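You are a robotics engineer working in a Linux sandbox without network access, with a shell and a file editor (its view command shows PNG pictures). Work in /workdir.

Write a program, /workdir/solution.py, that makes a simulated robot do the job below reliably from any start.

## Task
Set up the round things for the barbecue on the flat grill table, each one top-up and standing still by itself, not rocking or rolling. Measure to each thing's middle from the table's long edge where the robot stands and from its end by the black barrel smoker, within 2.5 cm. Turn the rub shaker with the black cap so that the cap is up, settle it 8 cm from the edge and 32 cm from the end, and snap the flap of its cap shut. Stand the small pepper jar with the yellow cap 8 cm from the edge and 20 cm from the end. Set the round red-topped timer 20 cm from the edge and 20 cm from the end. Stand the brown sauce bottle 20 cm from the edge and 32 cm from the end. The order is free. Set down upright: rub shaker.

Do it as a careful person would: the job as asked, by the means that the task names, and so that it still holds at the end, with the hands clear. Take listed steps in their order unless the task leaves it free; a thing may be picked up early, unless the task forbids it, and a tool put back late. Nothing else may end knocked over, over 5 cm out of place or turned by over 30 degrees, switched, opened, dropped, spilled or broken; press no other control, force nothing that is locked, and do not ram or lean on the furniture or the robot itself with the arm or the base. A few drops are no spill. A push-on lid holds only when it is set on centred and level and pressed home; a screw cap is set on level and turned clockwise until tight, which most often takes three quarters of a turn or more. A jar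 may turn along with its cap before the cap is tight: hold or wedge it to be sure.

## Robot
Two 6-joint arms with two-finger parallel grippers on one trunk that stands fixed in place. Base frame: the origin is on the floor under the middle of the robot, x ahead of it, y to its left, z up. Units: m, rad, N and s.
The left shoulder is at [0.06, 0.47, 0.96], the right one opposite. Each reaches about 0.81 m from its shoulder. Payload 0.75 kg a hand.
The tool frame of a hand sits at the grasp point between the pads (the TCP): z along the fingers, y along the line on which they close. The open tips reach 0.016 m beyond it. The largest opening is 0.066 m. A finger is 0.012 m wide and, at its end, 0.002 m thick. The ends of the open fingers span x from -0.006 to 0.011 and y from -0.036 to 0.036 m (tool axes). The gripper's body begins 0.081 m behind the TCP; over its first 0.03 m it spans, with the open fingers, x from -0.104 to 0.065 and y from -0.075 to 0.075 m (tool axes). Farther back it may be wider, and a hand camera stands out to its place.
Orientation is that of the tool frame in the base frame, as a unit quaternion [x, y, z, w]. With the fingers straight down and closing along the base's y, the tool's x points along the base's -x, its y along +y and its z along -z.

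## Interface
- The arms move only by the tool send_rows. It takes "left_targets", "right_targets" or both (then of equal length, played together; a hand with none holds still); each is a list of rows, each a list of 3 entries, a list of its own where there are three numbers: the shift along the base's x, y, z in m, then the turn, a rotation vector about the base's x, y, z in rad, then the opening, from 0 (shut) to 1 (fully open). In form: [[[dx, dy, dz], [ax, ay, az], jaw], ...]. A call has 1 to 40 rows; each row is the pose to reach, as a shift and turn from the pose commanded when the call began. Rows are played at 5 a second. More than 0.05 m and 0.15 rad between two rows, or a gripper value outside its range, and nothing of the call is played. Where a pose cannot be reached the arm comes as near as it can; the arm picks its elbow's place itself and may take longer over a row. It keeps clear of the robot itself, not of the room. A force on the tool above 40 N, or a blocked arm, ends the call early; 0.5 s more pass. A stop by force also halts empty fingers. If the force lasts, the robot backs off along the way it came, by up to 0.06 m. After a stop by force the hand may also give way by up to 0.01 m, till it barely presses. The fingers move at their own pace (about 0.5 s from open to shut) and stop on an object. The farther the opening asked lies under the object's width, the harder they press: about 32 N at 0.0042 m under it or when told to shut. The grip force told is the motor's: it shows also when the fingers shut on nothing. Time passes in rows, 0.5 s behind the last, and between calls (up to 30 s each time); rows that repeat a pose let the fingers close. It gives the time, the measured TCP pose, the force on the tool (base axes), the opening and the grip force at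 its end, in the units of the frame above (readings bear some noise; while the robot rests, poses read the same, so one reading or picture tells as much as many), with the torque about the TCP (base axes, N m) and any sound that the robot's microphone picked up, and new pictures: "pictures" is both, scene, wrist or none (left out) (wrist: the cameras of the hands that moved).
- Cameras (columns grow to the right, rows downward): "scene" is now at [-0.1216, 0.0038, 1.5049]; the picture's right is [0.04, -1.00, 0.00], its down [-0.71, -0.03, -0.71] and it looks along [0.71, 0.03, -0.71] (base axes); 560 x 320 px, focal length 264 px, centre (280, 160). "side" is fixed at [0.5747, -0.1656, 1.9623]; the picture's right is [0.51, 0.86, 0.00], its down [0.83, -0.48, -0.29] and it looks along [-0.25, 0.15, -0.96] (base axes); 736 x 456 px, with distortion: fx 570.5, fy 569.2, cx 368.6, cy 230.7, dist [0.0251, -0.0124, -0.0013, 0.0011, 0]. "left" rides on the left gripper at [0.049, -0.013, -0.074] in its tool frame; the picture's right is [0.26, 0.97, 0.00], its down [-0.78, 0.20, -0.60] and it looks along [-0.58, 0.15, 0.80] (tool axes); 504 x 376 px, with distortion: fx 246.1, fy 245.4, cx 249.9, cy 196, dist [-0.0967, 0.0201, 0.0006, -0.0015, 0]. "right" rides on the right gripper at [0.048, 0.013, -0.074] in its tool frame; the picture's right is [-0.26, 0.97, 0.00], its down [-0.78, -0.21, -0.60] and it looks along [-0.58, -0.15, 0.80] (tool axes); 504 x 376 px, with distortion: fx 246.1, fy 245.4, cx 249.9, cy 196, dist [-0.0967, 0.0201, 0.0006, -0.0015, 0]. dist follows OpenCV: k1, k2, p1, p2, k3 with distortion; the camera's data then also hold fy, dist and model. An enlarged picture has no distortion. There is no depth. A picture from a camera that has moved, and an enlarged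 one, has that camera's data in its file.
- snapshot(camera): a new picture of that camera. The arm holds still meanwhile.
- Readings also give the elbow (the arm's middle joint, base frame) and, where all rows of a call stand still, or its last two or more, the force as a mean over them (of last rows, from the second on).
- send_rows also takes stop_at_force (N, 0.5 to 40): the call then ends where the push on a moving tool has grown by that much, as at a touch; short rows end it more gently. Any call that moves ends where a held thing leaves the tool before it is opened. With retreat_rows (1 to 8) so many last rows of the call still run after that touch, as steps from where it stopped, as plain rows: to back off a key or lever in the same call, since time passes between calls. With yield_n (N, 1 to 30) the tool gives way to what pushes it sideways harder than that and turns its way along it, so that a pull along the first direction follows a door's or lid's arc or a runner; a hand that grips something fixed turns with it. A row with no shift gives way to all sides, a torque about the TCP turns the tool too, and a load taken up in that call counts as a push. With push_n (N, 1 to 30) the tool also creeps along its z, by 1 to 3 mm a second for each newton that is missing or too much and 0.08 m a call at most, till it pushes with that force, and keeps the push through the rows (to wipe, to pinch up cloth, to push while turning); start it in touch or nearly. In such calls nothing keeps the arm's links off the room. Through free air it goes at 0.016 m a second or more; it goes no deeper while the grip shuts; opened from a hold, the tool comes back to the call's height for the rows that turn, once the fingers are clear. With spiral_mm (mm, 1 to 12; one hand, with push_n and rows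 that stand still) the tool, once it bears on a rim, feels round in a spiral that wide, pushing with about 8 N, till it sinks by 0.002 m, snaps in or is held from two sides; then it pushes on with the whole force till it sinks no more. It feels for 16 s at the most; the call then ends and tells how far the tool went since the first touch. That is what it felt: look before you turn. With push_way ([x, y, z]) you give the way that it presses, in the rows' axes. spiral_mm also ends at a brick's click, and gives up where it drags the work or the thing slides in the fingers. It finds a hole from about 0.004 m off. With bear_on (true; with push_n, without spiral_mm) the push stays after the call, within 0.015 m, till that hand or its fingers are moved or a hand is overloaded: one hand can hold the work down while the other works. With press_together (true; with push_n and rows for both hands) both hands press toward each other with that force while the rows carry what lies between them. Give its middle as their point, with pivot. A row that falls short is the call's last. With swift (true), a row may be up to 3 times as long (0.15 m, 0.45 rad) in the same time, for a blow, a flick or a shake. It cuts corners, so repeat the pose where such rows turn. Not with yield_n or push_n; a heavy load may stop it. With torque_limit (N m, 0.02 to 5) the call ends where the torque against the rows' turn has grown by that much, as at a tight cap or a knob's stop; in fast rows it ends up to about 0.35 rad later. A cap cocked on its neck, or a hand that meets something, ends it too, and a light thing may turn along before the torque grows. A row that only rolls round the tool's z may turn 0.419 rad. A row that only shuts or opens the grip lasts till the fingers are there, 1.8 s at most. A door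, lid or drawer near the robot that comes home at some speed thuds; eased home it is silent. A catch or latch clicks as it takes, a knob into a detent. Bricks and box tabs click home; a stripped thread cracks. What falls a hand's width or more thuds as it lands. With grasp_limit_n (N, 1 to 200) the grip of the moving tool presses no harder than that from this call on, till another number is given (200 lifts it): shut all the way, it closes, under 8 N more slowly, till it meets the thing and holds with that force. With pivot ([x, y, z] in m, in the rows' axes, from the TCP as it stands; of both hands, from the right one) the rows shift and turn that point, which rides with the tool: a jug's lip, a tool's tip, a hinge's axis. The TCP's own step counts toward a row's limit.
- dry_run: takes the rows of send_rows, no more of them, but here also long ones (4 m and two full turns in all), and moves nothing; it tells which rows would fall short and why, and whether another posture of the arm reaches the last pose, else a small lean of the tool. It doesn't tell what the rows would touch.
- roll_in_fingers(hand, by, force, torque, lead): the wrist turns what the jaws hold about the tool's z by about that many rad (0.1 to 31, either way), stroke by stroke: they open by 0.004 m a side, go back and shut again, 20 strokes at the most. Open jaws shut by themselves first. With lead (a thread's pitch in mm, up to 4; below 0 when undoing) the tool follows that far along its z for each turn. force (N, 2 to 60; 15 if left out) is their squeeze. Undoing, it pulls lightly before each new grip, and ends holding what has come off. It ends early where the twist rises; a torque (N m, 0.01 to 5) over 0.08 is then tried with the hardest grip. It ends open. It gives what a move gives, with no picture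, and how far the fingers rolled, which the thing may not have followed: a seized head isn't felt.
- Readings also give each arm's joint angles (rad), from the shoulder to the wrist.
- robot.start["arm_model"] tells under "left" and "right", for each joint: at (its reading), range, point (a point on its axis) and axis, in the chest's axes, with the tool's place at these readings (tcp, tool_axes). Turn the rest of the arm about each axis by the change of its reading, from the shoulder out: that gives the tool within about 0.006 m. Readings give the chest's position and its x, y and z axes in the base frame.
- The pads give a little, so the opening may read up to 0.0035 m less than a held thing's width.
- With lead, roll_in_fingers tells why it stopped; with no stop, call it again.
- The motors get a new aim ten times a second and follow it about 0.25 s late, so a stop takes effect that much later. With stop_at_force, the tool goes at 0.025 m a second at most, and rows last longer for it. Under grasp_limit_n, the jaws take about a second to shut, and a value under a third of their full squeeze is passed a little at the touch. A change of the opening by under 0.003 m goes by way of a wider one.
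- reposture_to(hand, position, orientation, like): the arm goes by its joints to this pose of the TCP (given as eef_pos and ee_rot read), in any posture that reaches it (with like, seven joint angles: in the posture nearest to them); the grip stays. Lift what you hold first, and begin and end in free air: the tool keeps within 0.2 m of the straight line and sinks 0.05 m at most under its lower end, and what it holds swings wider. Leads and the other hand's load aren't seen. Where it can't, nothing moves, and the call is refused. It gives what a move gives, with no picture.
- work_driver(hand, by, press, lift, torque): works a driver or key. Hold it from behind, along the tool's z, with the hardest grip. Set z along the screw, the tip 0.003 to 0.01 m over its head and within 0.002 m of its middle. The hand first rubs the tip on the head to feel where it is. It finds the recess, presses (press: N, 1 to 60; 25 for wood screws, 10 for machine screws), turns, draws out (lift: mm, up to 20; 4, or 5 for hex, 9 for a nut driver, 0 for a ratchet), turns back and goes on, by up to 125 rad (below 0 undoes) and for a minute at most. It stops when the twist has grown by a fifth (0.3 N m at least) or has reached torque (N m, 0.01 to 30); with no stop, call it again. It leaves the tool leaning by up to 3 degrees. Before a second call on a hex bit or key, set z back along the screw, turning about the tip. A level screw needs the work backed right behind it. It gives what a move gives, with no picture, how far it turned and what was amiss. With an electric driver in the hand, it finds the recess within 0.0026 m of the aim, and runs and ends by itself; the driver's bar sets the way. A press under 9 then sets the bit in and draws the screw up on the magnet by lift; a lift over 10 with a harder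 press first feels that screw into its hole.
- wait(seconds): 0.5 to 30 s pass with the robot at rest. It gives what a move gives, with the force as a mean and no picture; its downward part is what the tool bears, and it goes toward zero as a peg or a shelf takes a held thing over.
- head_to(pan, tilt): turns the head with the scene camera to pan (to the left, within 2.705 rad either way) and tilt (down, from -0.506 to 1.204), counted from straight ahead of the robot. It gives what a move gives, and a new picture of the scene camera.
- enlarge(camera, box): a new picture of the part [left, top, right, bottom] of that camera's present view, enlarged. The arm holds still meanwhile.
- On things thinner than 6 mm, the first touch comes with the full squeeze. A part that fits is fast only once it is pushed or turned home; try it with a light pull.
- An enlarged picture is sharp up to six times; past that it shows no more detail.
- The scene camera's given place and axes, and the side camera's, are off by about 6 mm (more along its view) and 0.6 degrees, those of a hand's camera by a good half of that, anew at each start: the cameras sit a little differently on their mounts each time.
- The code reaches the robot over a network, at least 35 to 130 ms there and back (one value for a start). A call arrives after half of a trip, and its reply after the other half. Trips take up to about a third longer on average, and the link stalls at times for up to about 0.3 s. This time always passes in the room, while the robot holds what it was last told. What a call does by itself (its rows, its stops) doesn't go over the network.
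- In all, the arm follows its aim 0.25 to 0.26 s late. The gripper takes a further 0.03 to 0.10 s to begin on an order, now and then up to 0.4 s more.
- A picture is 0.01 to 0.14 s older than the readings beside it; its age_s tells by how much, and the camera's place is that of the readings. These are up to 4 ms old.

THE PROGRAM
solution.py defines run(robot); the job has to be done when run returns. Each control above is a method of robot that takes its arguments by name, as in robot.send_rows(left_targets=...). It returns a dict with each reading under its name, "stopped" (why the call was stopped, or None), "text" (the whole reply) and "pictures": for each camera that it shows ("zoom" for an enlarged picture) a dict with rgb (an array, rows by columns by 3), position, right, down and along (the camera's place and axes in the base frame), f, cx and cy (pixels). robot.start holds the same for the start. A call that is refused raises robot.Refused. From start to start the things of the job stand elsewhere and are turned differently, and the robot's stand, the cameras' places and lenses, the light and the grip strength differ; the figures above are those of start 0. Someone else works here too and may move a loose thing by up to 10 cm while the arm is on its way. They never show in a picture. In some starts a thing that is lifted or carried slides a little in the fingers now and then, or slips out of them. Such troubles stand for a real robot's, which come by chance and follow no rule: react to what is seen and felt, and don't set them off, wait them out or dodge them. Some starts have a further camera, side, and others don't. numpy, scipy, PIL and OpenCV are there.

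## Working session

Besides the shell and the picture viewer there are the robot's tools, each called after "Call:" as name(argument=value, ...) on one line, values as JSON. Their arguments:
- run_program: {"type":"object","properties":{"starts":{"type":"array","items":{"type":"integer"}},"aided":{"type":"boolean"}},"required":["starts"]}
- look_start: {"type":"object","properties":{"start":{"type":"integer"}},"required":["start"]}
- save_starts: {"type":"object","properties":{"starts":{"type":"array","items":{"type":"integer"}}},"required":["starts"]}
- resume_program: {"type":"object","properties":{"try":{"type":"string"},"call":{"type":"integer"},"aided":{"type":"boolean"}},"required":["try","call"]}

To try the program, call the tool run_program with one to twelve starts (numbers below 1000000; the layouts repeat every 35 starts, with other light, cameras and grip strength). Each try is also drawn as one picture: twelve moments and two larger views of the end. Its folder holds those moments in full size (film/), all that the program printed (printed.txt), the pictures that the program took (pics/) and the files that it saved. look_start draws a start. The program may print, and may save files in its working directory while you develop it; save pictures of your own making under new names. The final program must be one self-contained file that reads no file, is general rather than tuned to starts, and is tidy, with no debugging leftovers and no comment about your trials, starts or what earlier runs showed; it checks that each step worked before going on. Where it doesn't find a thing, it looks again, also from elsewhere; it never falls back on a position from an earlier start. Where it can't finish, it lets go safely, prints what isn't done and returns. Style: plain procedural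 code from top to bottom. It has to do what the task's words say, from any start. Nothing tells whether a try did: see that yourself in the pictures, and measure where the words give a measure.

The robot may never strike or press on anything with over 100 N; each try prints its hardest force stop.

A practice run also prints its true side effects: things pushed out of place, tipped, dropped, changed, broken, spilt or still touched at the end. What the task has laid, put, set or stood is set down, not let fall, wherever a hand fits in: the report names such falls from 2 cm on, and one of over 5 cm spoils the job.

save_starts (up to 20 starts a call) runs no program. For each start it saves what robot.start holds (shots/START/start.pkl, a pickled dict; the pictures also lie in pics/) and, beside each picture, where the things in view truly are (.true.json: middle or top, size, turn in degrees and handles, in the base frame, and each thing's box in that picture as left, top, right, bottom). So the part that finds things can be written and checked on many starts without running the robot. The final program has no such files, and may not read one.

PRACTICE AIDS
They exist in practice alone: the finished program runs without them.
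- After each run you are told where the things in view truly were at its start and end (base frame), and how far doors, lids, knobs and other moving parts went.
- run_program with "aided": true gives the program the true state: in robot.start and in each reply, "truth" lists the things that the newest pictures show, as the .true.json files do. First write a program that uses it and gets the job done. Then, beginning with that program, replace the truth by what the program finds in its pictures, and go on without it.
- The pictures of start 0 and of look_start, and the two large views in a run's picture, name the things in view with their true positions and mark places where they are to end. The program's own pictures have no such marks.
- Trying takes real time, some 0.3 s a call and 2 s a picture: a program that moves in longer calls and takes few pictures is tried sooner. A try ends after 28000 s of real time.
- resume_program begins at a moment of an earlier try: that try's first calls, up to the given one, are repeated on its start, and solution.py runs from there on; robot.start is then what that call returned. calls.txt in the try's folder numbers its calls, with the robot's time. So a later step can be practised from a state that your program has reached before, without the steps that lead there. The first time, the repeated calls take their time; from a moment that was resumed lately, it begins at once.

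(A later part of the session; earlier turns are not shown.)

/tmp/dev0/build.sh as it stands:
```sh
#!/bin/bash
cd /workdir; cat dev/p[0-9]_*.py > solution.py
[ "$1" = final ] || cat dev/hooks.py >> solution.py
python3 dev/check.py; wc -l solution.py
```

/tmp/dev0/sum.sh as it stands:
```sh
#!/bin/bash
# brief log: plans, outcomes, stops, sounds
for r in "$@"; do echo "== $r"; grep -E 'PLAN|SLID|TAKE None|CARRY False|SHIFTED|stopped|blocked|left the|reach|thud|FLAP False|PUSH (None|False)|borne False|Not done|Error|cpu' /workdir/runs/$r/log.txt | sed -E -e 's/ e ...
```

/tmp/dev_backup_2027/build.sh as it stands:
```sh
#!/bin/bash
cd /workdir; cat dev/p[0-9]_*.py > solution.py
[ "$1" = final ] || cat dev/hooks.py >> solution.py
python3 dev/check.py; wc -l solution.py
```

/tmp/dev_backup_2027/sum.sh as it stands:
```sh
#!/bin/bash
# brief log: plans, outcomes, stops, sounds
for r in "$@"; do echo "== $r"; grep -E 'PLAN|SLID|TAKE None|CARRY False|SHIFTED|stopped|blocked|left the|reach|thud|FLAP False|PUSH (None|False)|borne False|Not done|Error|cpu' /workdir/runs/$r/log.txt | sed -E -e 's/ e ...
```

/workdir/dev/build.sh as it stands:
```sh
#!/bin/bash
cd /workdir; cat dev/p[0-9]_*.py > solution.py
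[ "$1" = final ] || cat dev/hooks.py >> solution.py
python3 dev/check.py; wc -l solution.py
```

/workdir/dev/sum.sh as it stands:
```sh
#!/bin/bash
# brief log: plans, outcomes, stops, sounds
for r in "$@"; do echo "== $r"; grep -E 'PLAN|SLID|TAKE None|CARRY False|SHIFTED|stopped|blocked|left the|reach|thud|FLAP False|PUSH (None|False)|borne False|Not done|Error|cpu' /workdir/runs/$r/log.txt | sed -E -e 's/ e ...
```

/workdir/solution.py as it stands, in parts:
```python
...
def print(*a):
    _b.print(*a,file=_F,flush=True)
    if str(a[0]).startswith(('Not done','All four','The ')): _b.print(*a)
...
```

```bash
cd /workdir/dev; W=100 ./sum.sh $(cd ../runs; ls -d 032_*) | grep -v -E '^PLAN|^cpu'; ./build.sh final; cp ../solution.py final_v1.txt; grep -n '#' ../solution.py | cut -c1-150 | grep -v -- '-----' | head -60; grep -n -i -E 'start [0-9]|trial|debug|truth|open\(' ../solution.py
```

```text
== 032_start152
93 mv l [0.7324 0.2106 0.9656] F [-12.3, 7.1, 0.3] w 0.0554 STOP row 3 40 N 
98 mv l [0.7332 0.2088 0.9696] F [-9.2, 5.1, -0.7] w 0.0554 STOP row 3 40 N 
100 mv l [0.718 0.2037 0.9567] F [-22.2, 12.0, 2.0] w 0.0554 STOP row 5 40 N 
== 032_start154
== 032_start157
100 mv l [0.7135 0.0616 0.9867] F [-0.5, 1.6, 0.9] w 0.051 STOP row 2 40 N 
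103 mv l [0.7099 0.0606 0.9763] F [-3.9, 1.1, 0.8] w 0.051 STOP row 5 40 N 
SLID
== 032_start158
== 032_start160
104 mv r [ 0.6412 -0.0581 0.9791] F [4.6, 1.9, -0.8] w 0.0544 STOP row 3 40 N 
107 mv r [ 0.6365 -0.0609 0.9675] F [-16.0, -14.9, 0.4] w 0.0544 STOP row 4 40 N 
== 032_start161
TAKE None
SHIFTED {'timer': (([ 0.3993, -0.2975, 0.8 ]), ([-0.0006, 0.0006, 1. ]))}
TAKE None
181 mv l [0.6654 0.0722 0.9706] F [-7.6, 2.2, -0.4] w 0.0566 STOP row 3 40 N 
186 mv l [0.6666 0.0727 0.9768] F [-17.5, 7.5, -1.8] w 0.0566 STOP row 3 40 N 
188 mv l [0.6557 0.0661 0.9627] F [-19.8, 9.1, 0.4] w 0.0566 STOP row 6 40 N 
== 032_start162
92 mv l [0.7595 0.2092 0.9602] F [-4.9, 2.4, 0.7] w 0.0552 STOP row 4 40 N 
96 mv l [0.7595 0.2115 0.9611] F [-8.4, 4.5, 0.8] w 0.0552 STOP row 5 40 N 
99 mv l [0.757 0.2083 0.9567] F [-13.5, 6.3, 1.6] w 0.0552 STOP row 4 40 N 
== 032_start163
SLID
SLID
200 mv l [0.638 0.0771 0.958 ] F [-0.3, 0.0, 0.3] w 0.0571 STOP row 4 40 N 
205 mv l [0.6283 0.0716 0.9592] F [-12.9, 7.4, -2.5] w 0.0571 STOP row 4 40 N 
== 032_start164
TAKE None
TAKE None
1458 solution.py
17:RIM = 0.037  # width of the table's rim, from its edge to the dark seam
19:# Distance of each thing's place from the table's long edge and from its end.
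22:# Each thing is a solid of revolution: height, radius, and the colour from there to the next row.
39:# Heights on each thing's axis in front of which a colour shows from nearly any side.
45:# Least scores of a fit: where a thing is expected, anywhere on the table, and beyond doubt.
48:# Outline of one open finger as the hand camera sees it, in the tool frame; the other is its mirror.
97:    glare = ramp(val, 0.85, 0.97)  # overexposure turns yellow to lemon and cream to white
457:# Both arms are described by the right arm's joint directions; MIRROR converts the readings.
463:EASY_REACH = 0.535  # of the wrist from the shoulder; with a straighter elbow, friction reads as a large force
467:FRICTION = np.array([0.003, 0.0155, 0.0065, 0.004, 0.005, 0.002])  # how far a moving joint trails
631:# Height on the thing's axis at which it is held, and the fingers' slants that suit it.
637:LOOKS = (0.14, 0.08, 0.047)  # distances before the grasp at which the hand camera looks
639:LIFTS = (0.025, 0.042, 0.08, 0.125, 0.165, 0.22)  # heights over the table at which a thing may be carried
640:BOWS = (0, -0.05, 0.05, -0.1, 0.1, -0.16, 0.16)  # and how far its way may bend sideways
641:COST_LIMITS = (12, 36)  # the highest cost of a move: as a rule, and where nothing else is left
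642:MAP_MARGIN, MAP_CELL, MAP_SIZE = 0.1, 0.004, (220, 260)  # the grid on which clutter is noted
644:# Balls that cover the open hand: x, y, z in the tool frame and radius. The fingers come first.
1092:# Openings that the fingers may read when they hold each thing.
1122:    doubt = 0.05 if name == "shaker" and standing(pose) else 0.02  # its pale label blends with the table
1149:            return None  # the plan no longer holds
1150:    aim = point - (0 if standing(things[name]) else 0.004) * frame[:, 2]  # keeps the tips off what it lies on
1220:        elif not going and holds(state, hand, name):  # stopped on the way: take it back to where it had room
1229:        for _ in range(8):  # high up, friction may feel like a touch
1256:# The flap is a half disc, hinged across the middle of the cap's top. Open, it uncovers three tan holes.
1258:FLAP_WAYS = heading(np.arange(0, 2 * np.pi, np.pi / 36))  # directions in which it may point when shut
1260:CLEAR = 0.42  # least score of a fit that places the cap well enough to read its top
1261:HAND_CAMERA = np.array([0.049, 0.0, -0.074])  # in the tool frame, as is the next
1263:CAP_LOOKS = (1.8, 1.0)  # multiples of CAP_IN_SIGHT from which the cap is seen before a push
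1264:FINGERTIP = np.array([[x, y, 0.016] for x in (-0.003, 0.009) for y in (-0.002, 0.002)])  # of the shut fingers
1433:        things = {**table["last"], **things}  # keep clear of where an unseen thing last was
```

Call:
run_program(starts=[25,26,27,28,29,30,31,32,33,34])

```text
start 25: the program ran to its end; ended at 398 s after 218 calls; force stops 0; side effects: none; picture: runs/033_start25/film.png
truly, at the start (base frame, m): barbecue rub shaker middle [0.366, 0.144, 0.834], turned -89.0 degrees; grill table front top [0.33, 0.435, 0.8], turned -90.0 degrees; shaker flap middle [0.284, 0.143, 0.84], turned to 62.0 degrees (shut 0.0, open 130.0); spice jar middle [0.583, -0.066, 0.85], turned -19.0 degrees; kitchen timer middle [0.492, -0.091, 0.817], turned -76.0 degrees; barbecue sauce bottle middle [0.586, 0.035, 0.893], turned -55.0 degrees; sauce flip lid middle [0.586, 0.035, 0.991], turned to -0.0 degrees (shut 0.0, open 150.0); dial middle [0.492, -0.091, 0.848], turned to 0.0 degrees (shut 0.0, open 355.0); lid middle [0.583, -0.066, 0.894], turned -19.0 degrees
truly, at the end (base frame, m): barbecue rub shaker middle [0.288, -0.111, 0.865], turned 47.0 degrees; grill table front top [0.33, 0.435, 0.8], turned -90.0 degrees; shaker flap middle [0.299, -0.105, 0.936], turned to -0.0 degrees (shut 0.0, open 130.0); spice jar middle [0.286, -0.231, 0.85], turned -43.0 degrees; kitchen timer middle [0.398, -0.23, 0.817], turned -96.0 degrees; barbecue sauce bottle middle [0.397, -0.115, 0.893], turned -88.0 degrees; lid middle [0.286, -0.231, 0.894], turned -43.0 degrees; dial middle [0.398, -0.23, 0.848], turned to 0.0 degrees (shut 0.0, open 355.0); sauce flip lid middle [0.397, -0.115, 0.991], turned to -0.0 degrees (shut 0.0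, open 150.0); black sifter cap middle [0.288, -0.111, 0.925], turned 47.0 degrees
truly, parts that move: shaker flap turns from 0 (shut) to 130 (open) degrees: 62 at the start, -0 to 62 on the way, -0 at the end; sauce flip lid turns from 0 (shut) to 150 (open) degrees: -0 at the start, -0 to 0.5 on the way, -0 at the end; dial turns from 0 (shut) to 355 (open) degrees: 0 at the start, 0 to 0 on the way, 0 at the end
All four things stand on their places, flap shut.

start 26: the program ran to its end; ended at 398 s after 216 calls; force stops 3, the hardest at 40 N; side effects: none; picture: runs/033_start26/film.png
truly, at the start (base frame, m): barbecue rub shaker middle [0.416, 0.294, 0.834], turned -89.0 degrees; grill table front top [0.38, 0.585, 0.8], turned -90.0 degrees; shaker flap middle [0.334, 0.293, 0.84], turned to 62.0 degrees (shut 0.0, open 130.0); spice jar middle [0.623, 0.157, 0.85], turned -124.0 degrees; kitchen timer middle [0.601, 0.07, 0.817], turned -130.0 degrees; barbecue sauce bottle middle [0.734, 0.188, 0.893], turned -115.0 degrees; black sifter cap middle [0.357, 0.296, 0.834], turned -89.0 degrees; dinner plate middle [0.41, 0.26, 0.812], turned -90.0 degrees
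truly, at the end (base frame, m): barbecue rub shaker middle [0.333, 0.041, 0.865], turned 83.0 degrees; grill table front top [0.38, 0.585, 0.8], turned -90.0 degrees; shaker flap middle [0.338, 0.052, 0.936], turned to -0.0 degrees (shut 0.0, open 130.0); spice jar middle [0.332, -0.079, 0.85], turned -125.0 degrees; kitchen timer middle [0.447, -0.077, 0.817], turned -149.0 degrees; barbecue sauce bottle middle [0.458, 0.037, 0.893], turned -107.0 degrees; dinner plate middle [0.41, 0.26, 0.812], turned -90.0 degrees
truly, parts that move: shaker flap turns from 0 (shut) to 130 (open) degrees: 62 at the start, -0 to 62 on the way, -0 at the end; dial turns from 0 (shut) to 355 (open) degrees: 0 at the start, 0 to 0 on the way, 0 at the end; sauce flip lid turns from 0 (shut) to 150 (open) degrees: -0 at the start, -0 to -0 on the way, -0 at the end
All four things stand on their places, flap shut.

start 27: the program ran to its end; ended at 522 s after 291 calls; force stops 0; side effects: none; picture: runs/033_start27/film.png
truly, at the start (base frame, m): barbecue rub shaker middle [0.416, 0.344, 0.834], turned -89.0 degrees; grill table front top [0.38, 0.635, 0.8], turned -90.0 degrees; shaker flap middle [0.334, 0.343, 0.84], turned to 62.0 degrees (shut 0.0, open 130.0); spice jar middle [0.596, 0.141, 0.85], turned 83.0 degrees; kitchen timer middle [0.606, 0.22, 0.817], turned -178.0 degrees; barbecue sauce bottle middle [0.687, 0.267, 0.893], turned 96.0 degrees; black sifter cap middle [0.357, 0.346, 0.834], turned -89.0 degrees; dinner plate middle [0.41, 0.31, 0.812], turned -90.0 degrees; sauce flip lid middle [0.688, 0.267, 0.991], turned to -0.0 degrees (shut 0.0, open 150.0); lid middle [0.596, 0.141, 0.894], turned 83.0 degrees
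truly, at the end (base frame, m): barbecue rub shaker middle [0.33, 0.083, 0.865], turned 79.0 degrees; grill table front top [0.38, 0.635, 0.8], turned -90.0 degrees; shaker flap middle [0.336, 0.094, 0.936], turned to -0.0 degrees (shut 0.0, open 130.0); spice jar middle [0.331, -0.026, 0.85], turned 88.0 degrees; kitchen timer middle [0.451, -0.029, 0.817], turned -151.0 degrees; barbecue sauce bottle middle [0.455, 0.093, 0.893], turned 100.0 degrees; dinner plate middle [0.41, 0.31, 0.812], turned -90.0 degrees; sauce flip lid middle [0.456, 0.093, 0.991], turned to -0.0 degrees (shut 0.0, open 150.0)
truly, parts that move: shaker flap turns from 0 (shut) to 130 (open) degrees: 62 at the start, -0 to 62 on the way, -0 at the end; sauce flip lid turns from 0 (shut) to 150 (open) degrees: -0 at the start, -0 to -0 on the way, -0 at the end; dial turns from 0 (shut) to 355 (open) degrees: 0 at the start, 0 to 0 on the way, 0 at the end
All four things stand on their places, flap shut.

start 28: the program ran to its end; ended at 342 s after 186 calls; force stops 0; side effects: none; picture: runs/033_start28/film.png
truly, at the start (base frame, m): barbecue rub shaker middle [0.366, 0.344, 0.834], turned -89.0 degrees; grill table front top [0.33, 0.635, 0.8], turned -90.0 degrees; shaker flap middle [0.284, 0.343, 0.84], turned to 62.0 degrees (shut 0.0, open 130.0); spice jar middle [0.592, 0.089, 0.85], turned -171.0 degrees; kitchen timer middle [0.552, 0.175, 0.817], turned 105.0 degrees; barbecue sauce bottle middle [0.685, 0.269, 0.893], turned 175.0 degrees; black sifter cap middle [0.307, 0.346, 0.834], turned -89.0 degrees; dinner plate middle [0.36, 0.31, 0.812], turned -90.0 degrees; smoker lid middle [0.599, -0.511, 0.872], turned to -0.0 degrees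 (shut 0.0, open 102.0)
truly, at the end (base frame, m): barbecue rub shaker middle [0.285, 0.084, 0.865], turned 18.0 degrees; grill table front top [0.33, 0.635, 0.8], turned -90.0 degrees; shaker flap middle [0.297, 0.084, 0.936], turned to -0.0 degrees (shut 0.0, open 130.0); spice jar middle [0.277, -0.031, 0.85], turned -162.0 degrees; kitchen timer middle [0.4, -0.029, 0.817], turned 113.0 degrees; barbecue sauce bottle middle [0.402, 0.087, 0.893], turned 120.0 degrees; dinner plate middle [0.36, 0.31, 0.812], turned -90.0 degrees; smoker lid middle [0.599, -0.511, 0.872], turned to -0.0 degrees (shut 0.0, open 102.0); sauce flip lid middle [0.403, 0.087, 0.991], turned to -0.0 degrees (shut 0.0, open 150.0)
truly, parts that move: shaker flap turns from 0 (shut) to 130 (open) degrees: 62 at the start, 0 to 62 on the way, -0 at the end; smoker lid turns from 0 (shut) to 102 (open) degrees: -0 at the start, -0 to -0 on the way, -0 at the end; dial turns from 0 (shut) to 355 (open) degrees: 0 at the start, 0 to 0 on the way, 0 at the end; sauce flip lid turns from 0 (shut) to 150 (open) degrees: -0 at the start, -0 to -0 on the way, -0 at the end
All four things stand on their places, flap shut.

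start 29: the program ran to its end; ended at 383 s after 214 calls; force stops 0; side effects: none; picture: runs/033_start29/film.png
truly, at the start (base frame, m): barbecue rub shaker middle [0.366, 0.144, 0.834], turned -89.0 degrees; grill table front top [0.33, 0.435, 0.8], turned -90.0 degrees; shaker flap middle [0.284, 0.143, 0.84], turned to 62.0 degrees (shut 0.0, open 130.0); spice jar middle [0.487, -0.093, 0.85], turned -71.0 degrees; kitchen timer middle [0.561, -0.031, 0.817], turned 3.0 degrees; barbecue sauce bottle middle [0.588, 0.072, 0.893], turned 119.0 degrees
truly, at the end (base frame, m): barbecue rub shaker middle [0.281, -0.105, 0.865], turned 79.0 degrees; grill table front top [0.33, 0.435, 0.8], turned -90.0 degrees; shaker flap middle [0.287, -0.094, 0.936], turned to -0.0 degrees (shut 0.0, open 130.0); spice jar middle [0.276, -0.225, 0.85], turned -71.0 degrees; kitchen timer middle [0.395, -0.222, 0.817], turned 25.0 degrees; barbecue sauce bottle middle [0.403, -0.108, 0.893], turned 121.0 degrees; lid middle [0.276, -0.225, 0.894], turned -71.0 degrees; dial middle [0.395, -0.222, 0.848], turned to 0.0 degrees (shut 0.0, open 355.0); sauce flip lid middle [0.403, -0.107, 0.991], turned to -0.0 degrees (shut 0.0, open 150.0); black sifter cap middle [0.281, -0.105, 0.925], turned 79.0 degrees
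truly, parts that move: shaker flap turns from 0 (shut) to 130 (open) degrees: 62 at the start, 0 to 62 on the way, -0 at the end; dial turns from 0 (shut) to 355 (open) degrees: 0 at the start, 0 to 0 on the way, 0 at the end; sauce flip lid turns from 0 (shut) to 150 (open) degrees: -0 at the start, -0 to -0 on the way, -0 at the end
All four things stand on their places, flap shut.

start 30: the program ran to its end; ended at 442 s after 243 calls; force stops 1, the hardest at 40 N; side effects: none; picture: runs/033_start30/film.png
truly, at the start (base frame, m): barbecue rub shaker middle [0.416, 0.294, 0.834], turned -89.0 degrees; grill table front top [0.38, 0.585, 0.8], turned -90.0 degrees; shaker flap middle [0.334, 0.293, 0.84], turned to 62.0 degrees (shut 0.0, open 130.0); spice jar middle [0.589, 0.073, 0.85], turned 53.0 degrees; kitchen timer middle [0.624, 0.164, 0.817], turned 49.0 degrees; barbecue sauce bottle middle [0.774, 0.22, 0.893], turned 69.0 degrees; black sifter cap middle [0.357, 0.296, 0.834], turned -89.0 degrees; dinner plate middle [0.41, 0.26, 0.812], turned -90.0 degrees
truly, at the end (base frame, m): barbecue rub shaker middle [0.333, 0.043, 0.865], turned 29.0 degrees; grill table front top [0.38, 0.585, 0.8], turned -90.0 degrees; shaker flap middle [0.345, 0.045, 0.936], turned to -0.0 degrees (shut 0.0, open 130.0); spice jar middle [0.327, -0.079, 0.85], turned 50.0 degrees; kitchen timer middle [0.445, -0.079, 0.817], turned 59.0 degrees; barbecue sauce bottle middle [0.452, 0.041, 0.893], turned 7.0 degrees; dinner plate middle [0.41, 0.26, 0.812], turned -90.0 degrees
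truly, parts that move: shaker flap turns from 0 (shut) to 130 (open) degrees: 62 at the start, -0 to 62 on the way, -0 at the end; dial turns from 0 (shut) to 355 (open) degrees: 0 at the start, 0 to 0 on the way, 0 at the end; sauce flip lid turns from 0 (shut) to 150 (open) degrees: -0 at the start, -0 to -0 on the way, -0 at the end
All four things stand on their places, flap shut.

start 31: the program ran to its end; ended at 485 s after 264 calls; force stops 3, the hardest at 40 N; side effects: none; picture: runs/033_start31/film.png
truly, at the start (base frame, m): barbecue rub shaker middle [0.366, 0.144, 0.834], turned -89.0 degrees; grill table front top [0.33, 0.435, 0.8], turned -90.0 degrees; shaker flap middle [0.284, 0.143, 0.84], turned to 62.0 degrees (shut 0.0, open 130.0); spice jar middle [0.59, -0.13, 0.85], turned -90.0 degrees; kitchen timer middle [0.469, -0.085, 0.817], turned 159.0 degrees; barbecue sauce bottle middle [0.632, 0.063, 0.893], turned -25.0 degrees; dial middle [0.469, -0.085, 0.848], turned to 0.0 degrees (shut 0.0, open 355.0)
truly, at the end (base frame, m): barbecue rub shaker middle [0.277, -0.113, 0.865], turned 52.0 degrees; grill table front top [0.33, 0.435, 0.8], turned -90.0 degrees; shaker flap middle [0.287, -0.106, 0.936], turned to -0.0 degrees (shut 0.0, open 130.0); spice jar middle [0.273, -0.232, 0.85], turned -91.0 degrees; kitchen timer middle [0.399, -0.233, 0.817], turned 159.0 degrees; barbecue sauce bottle middle [0.399, -0.111, 0.893], turned -64.0 degrees; lid middle [0.273, -0.232, 0.894], turned -91.0 degrees; dial middle [0.399, -0.233, 0.848], turned to 0.0 degrees (shut 0.0, open 355.0); sauce flip lid middle [0.398, -0.111, 0.991], turned to -0.0 degrees (shut 0.0, open 150.0); black sifter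 cap middle [0.277, -0.113, 0.925], turned 52.0 degrees
truly, parts that move: shaker flap turns from 0 (shut) to 130 (open) degrees: 62 at the start, -0 to 62 on the way, -0 at the end; dial turns from 0 (shut) to 355 (open) degrees: 0 at the start, 0 to 0 on the way, 0 at the end; sauce flip lid turns from 0 (shut) to 150 (open) degrees: -0 at the start, -0 to -0 on the way, -0 at the end
All four things stand on their places, flap shut.

start 32: the program ran to its end; ended at 328 s after 181 calls; force stops 0; side effects: none; picture: runs/033_start32/film.png
truly, at the start (base frame, m): barbecue rub shaker middle [0.366, 0.144, 0.834], turned -89.0 degrees; grill table front top [0.33, 0.435, 0.8], turned -90.0 degrees; shaker flap middle [0.284, 0.143, 0.84], turned to 62.0 degrees (shut 0.0, open 130.0); spice jar middle [0.573, -0.048, 0.85], turned 21.0 degrees; kitchen timer middle [0.467, -0.086, 0.817], turned -112.0 degrees; barbecue sauce bottle middle [0.595, 0.04, 0.893], turned 73.0 degrees
truly, at the end (base frame, m): barbecue rub shaker middle [0.276, -0.105, 0.865], turned 49.0 degrees; grill table front top [0.33, 0.435, 0.8], turned -90.0 degrees; shaker flap middle [0.286, -0.099, 0.936], turned to -0.0 degrees (shut 0.0, open 130.0); spice jar middle [0.279, -0.226, 0.85], turned -11.0 degrees; kitchen timer middle [0.402, -0.231, 0.817], turned -116.0 degrees; barbecue sauce bottle middle [0.4, -0.108, 0.893], turned 31.0 degrees; lid middle [0.279, -0.226, 0.894], turned -11.0 degrees; dial middle [0.402, -0.231, 0.848], turned to 0.0 degrees (shut 0.0, open 355.0); sauce flip lid middle [0.4, -0.108, 0.991], turned to -0.0 degrees (shut 0.0, open 150.0); black sifter cap middle [0.276, -0.105, 0.925], turned 49.0 degrees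; tongs middle [0.518, -0.286, 0.815], turned -90.0 degrees
truly, parts that move: shaker flap turns from 0 (shut) to 130 (open) degrees: 62 at the start, -0 to 62 on the way, -0 at the end; dial turns from 0 (shut) to 355 (open) degrees: 0 at the start, 0 to 0 on the way, 0 at the end; sauce flip lid turns from 0 (shut) to 150 (open) degrees: -0 at the start, -0 to -0 on the way, -0 at the end
All four things stand on their places, flap shut.

start 33: the program ran to its end; ended at 348 s after 185 calls; force stops 0; side effects: none; picture: runs/033_start33/film.png
truly, at the start (base frame, m): barbecue rub shaker middle [0.416, 0.294, 0.834], turned -89.0 degrees; grill table front top [0.38, 0.585, 0.8], turned -90.0 degrees; shaker flap middle [0.334, 0.293, 0.84], turned to 62.0 degrees (shut 0.0, open 130.0); spice jar middle [0.63, 0.071, 0.85], turned 92.0 degrees; kitchen timer middle [0.512, 0.065, 0.817], turned 138.0 degrees; barbecue sauce bottle middle [0.667, 0.208, 0.893], turned -22.0 degrees; black sifter cap middle [0.357, 0.296, 0.834], turned -89.0 degrees; dinner plate middle [0.41, 0.26, 0.812], turned -90.0 degrees; sauce flip lid middle [0.667, 0.207, 0.991], turned to -0.0 degrees (shut 0.0, open 150.0); dial middle [0.512, 0.065, 0.848], turned to 0.0 degrees (shut 0.0, open 355.0)
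truly, at the end (base frame, m): barbecue rub shaker middle [0.32, 0.041, 0.865], turned 81.0 degrees; grill table front top [0.38, 0.585, 0.8], turned -90.0 degrees; shaker flap middle [0.326, 0.052, 0.936], turned to -0.0 degrees (shut 0.0, open 130.0); spice jar middle [0.334, -0.083, 0.85], turned 91.0 degrees; kitchen timer middle [0.448, -0.079, 0.817], turned 108.0 degrees; barbecue sauce bottle middle [0.454, 0.042, 0.893], turned -43.0 degrees; dinner plate middle [0.41, 0.26, 0.812], turned -90.0 degrees
truly, parts that move: shaker flap turns from 0 (shut) to 130 (open) degrees: 62 at the start, 0 to 62 on the way, -0 at the end; sauce flip lid turns from 0 (shut) to 150 (open) degrees: -0 at the start, -0 to -0 on the way, -0 at the end; dial turns from 0 (shut) to 355 (open) degrees: 0 at the start, 0 to 0 on the way, 0 at the end
All four things stand on their places, flap shut.

start 34: the program ran to its end; ended at 538 s after 303 calls; force stops 3, the hardest at 40 N; side effects: none; picture: runs/033_start34/film.png
truly, at the start (base frame, m): barbecue rub shaker middle [0.366, 0.144, 0.834], turned -89.0 degrees; grill table front top [0.33, 0.435, 0.8], turned -90.0 degrees; shaker flap middle [0.284, 0.143, 0.84], turned to 62.0 degrees (shut 0.0, open 130.0); spice jar middle [0.581, -0.107, 0.85], turned 89.0 degrees; kitchen timer middle [0.495, -0.104, 0.817], turned 2.0 degrees; barbecue sauce bottle middle [0.709, 0.065, 0.893], turned -45.0 degrees; dial middle [0.495, -0.104, 0.848], turned to 0.0 degrees (shut 0.0, open 355.0); lid middle [0.581, -0.107, 0.894], turned 89.0 degrees
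truly, at the end (base frame, m): barbecue rub shaker middle [0.28, -0.112, 0.865], turned 46.0 degrees; grill table front top [0.33, 0.435, 0.8], turned -90.0 degrees; shaker flap middle [0.29, -0.107, 0.936], turned to -0.0 degrees (shut 0.0, open 130.0); spice jar middle [0.283, -0.229, 0.85], turned 91.0 degrees; kitchen timer middle [0.401, -0.225, 0.817], turned 8.0 degrees; barbecue sauce bottle middle [0.404, -0.111, 0.893], turned -95.0 degrees; lid middle [0.283, -0.229, 0.894], turned 91.0 degrees; dial middle [0.401, -0.225, 0.848], turned to 0.0 degrees (shut 0.0, open 355.0); sauce flip lid middle [0.404, -0.111, 0.991], turned to -0.0 degrees (shut 0.0, open 150.0); black sifter cap middle [0.28, -0.112, 0.925], turned 46.0 degrees
truly, parts that move: shaker flap turns from 0 (shut) to 130 (open) degrees: 62 at the start, 0 to 62 on the way, -0 at the end; dial turns from 0 (shut) to 355 (open) degrees: 0 at the start, 0 to 0 on the way, 0 at the end; sauce flip lid turns from 0 (shut) to 150 (open) degrees: -0 at the start, -0 to -0 on the way, -0 at the end
All four things stand on their places, flap shut.
```

```bash
cd /workdir; python3 - <<'E'
import numpy as np
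R={25:((.33,.435),(.288,-.111),(.286,-.231),(.398,-.23),(.397,-.115)),
26:((.38,.585),(.333,.041),(.332,-.079),(.447,-.077),(.458,.037)),
27:((.38,.635),(.33,.083),(.331,-.026),(.451,-.029),(.455,.093)),
28:((.33,.635),(.285,.084),(.277,-.031),(.4,-.029),(.402,.087)),
29:((.33,.435),(.281,-.105),(.276,-.225),(.395,-.222),(.403,-.108)),
30:((.38,.585),(.333,.043),(.327,-.079),(.445,-.079),(.452,.041)),
31:((.33,.435),(.277,-.113),(.273,-.232),(.399,-.233),(.399,-.111)),
32:((.33,.435),(.276,-.105),(.279,-.226),(.402,-.231),(.4,-.108)),
33:((.38,.585),(.32,.041),(.334,-.083),(.448,-.079),(.454,.042)),
34:((.33,.435),(.28,-.112),(.283,-.229),(.401,-.225),(.404,-.111))}
G=np.array([(.08,.32),(.08,.2),(.2,.2),(.2,.32)])
for s,r in R.items():
    r=np.array(r); print(s,(1e3*np.linalg.norm(r[1:]-(r[0]-[.13,.865])-G,axis=1)).round(1))
E
ls runs/033_start26 | head; head -c 900 runs/033_start26/calls.txt; echo; for s in 25 26 27 28 29 30 31 32 33 34; do echo "== $s"; grep -i -E 'thud|left the|stop|click|refus' runs/033_start$s/calls.txt | cut -c1-170; done; cmp solution.py dev/final_v1.txt && echo same
```

```text
25 [8.1 6.1 2.  5.8]
26 [3.2 2.2 4.2 8.5]
27 [7.  4.1 1.4 5.8]
28 [7.8 3.2 1.  3.6]
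29 [5.1 6.4 9.4 3.6]
30 [4.2 3.2 5.1 2.2]
31 [4.2 7.3 3.2 1.4]
32 [6.4 4.1 2.2 2. ]
33 [10.   5.   2.2  4.5]
34 [2.  3.2 5.1 4.1]
calls.txt
film
film.png
pics
printed.txt
solution.py
1 2.8 s send_rows
2 4.1 s head_to
3 4.9 s enlarge
4 5.2 s enlarge
5 31.1 s send_rows
6 31.2 s enlarge
7 31.3 s snapshot
8 33.6 s send_rows
9 33.6 s enlarge
10 33.7 s snapshot
11 35.9 s send_rows
12 35.9 s enlarge
13 36.1 s snapshot
14 38.0 s send_rows
15 40.4 s send_rows
16 42.3 s send_rows
17 42.3 s snapshot
18 42.5 s enlarge
19 44.3 s send_rows
20 45.8 s send_rows
21 45.9 s snapshot
22 47.5 s send_rows
23 53.8 s send_rows
24 53.9 s snapshot
25 55.7 s send_rows
26 57.0 s send_rows
27 58.4 s send_rows
28 58.4 s snapshot
29 60.0 s send_rows
30 61.6 s send_rows
31 63.1 s send_rows
32 64.7 s send_rows
33 66.2 s send_rows
34 67.0 s send_rows
35 69.3 s send_rows
36 71.7 s send_rows
37 77.8 s send_rows
38 77.8 s enlarge
39 92.2 s send_rows
40 92.3 s enlarge
41 92.4 s snapshot
42 94.5 s send_rows
43 95.9 s send_rows
44 95.9 s enlarge
45 96.0 s snapshot
46 97.9 s send_rows
47 99.2 s send_rows
48
== 25
== 26
== 27
== 28
== 29
== 30
== 31
== 32
== 33
== 34
same
```

View /workdir/runs/033_start34/film.png

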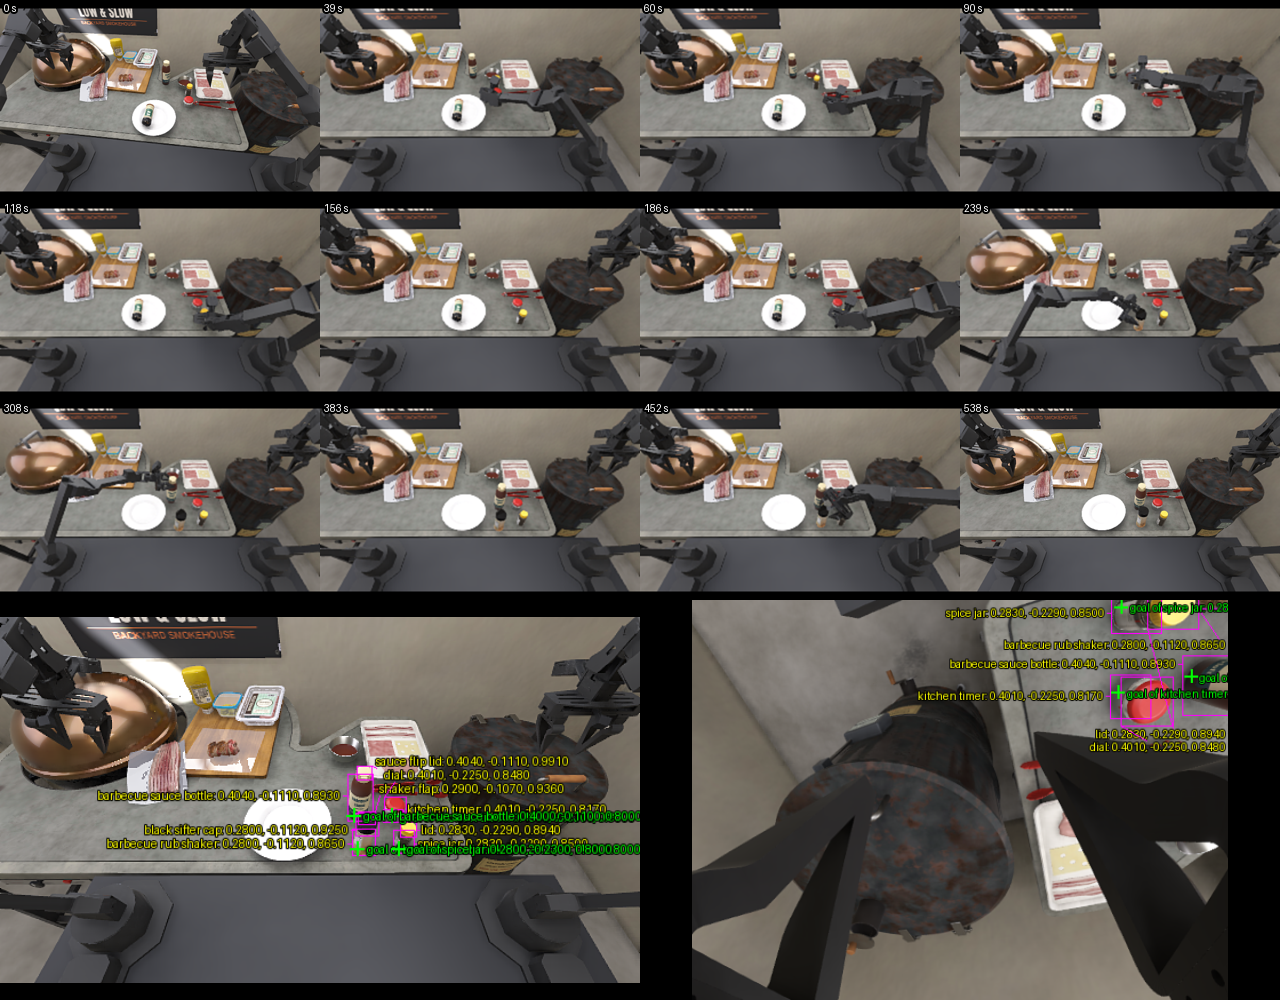

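```bash
cd /workdir; ls runs/033_start25/film | tail -5; python3 - <<'E'
import cv2, numpy as np, glob
t=[]
for s in range(25,35):
    im=cv2.imread(f'runs/033_start{s}/film.png')[408:592,960:1280]
    im=cv2.resize(im[30:170,90:290],None,fx=1.3,fy=1.3,interpolation=cv2.INTER_CUBIC); cv2.putText(im,str(s),(3,14),0,.5,(0,255,255)); t.append(im)
cv2.imwrite('dev/ends.png',np.vstack([np.hstack(t[:5]),np.hstack(t[5:])]))
E
```

```text
07_198s.png
08_235s.png
09_278s.png
10_347s.png
11_398s.png
```

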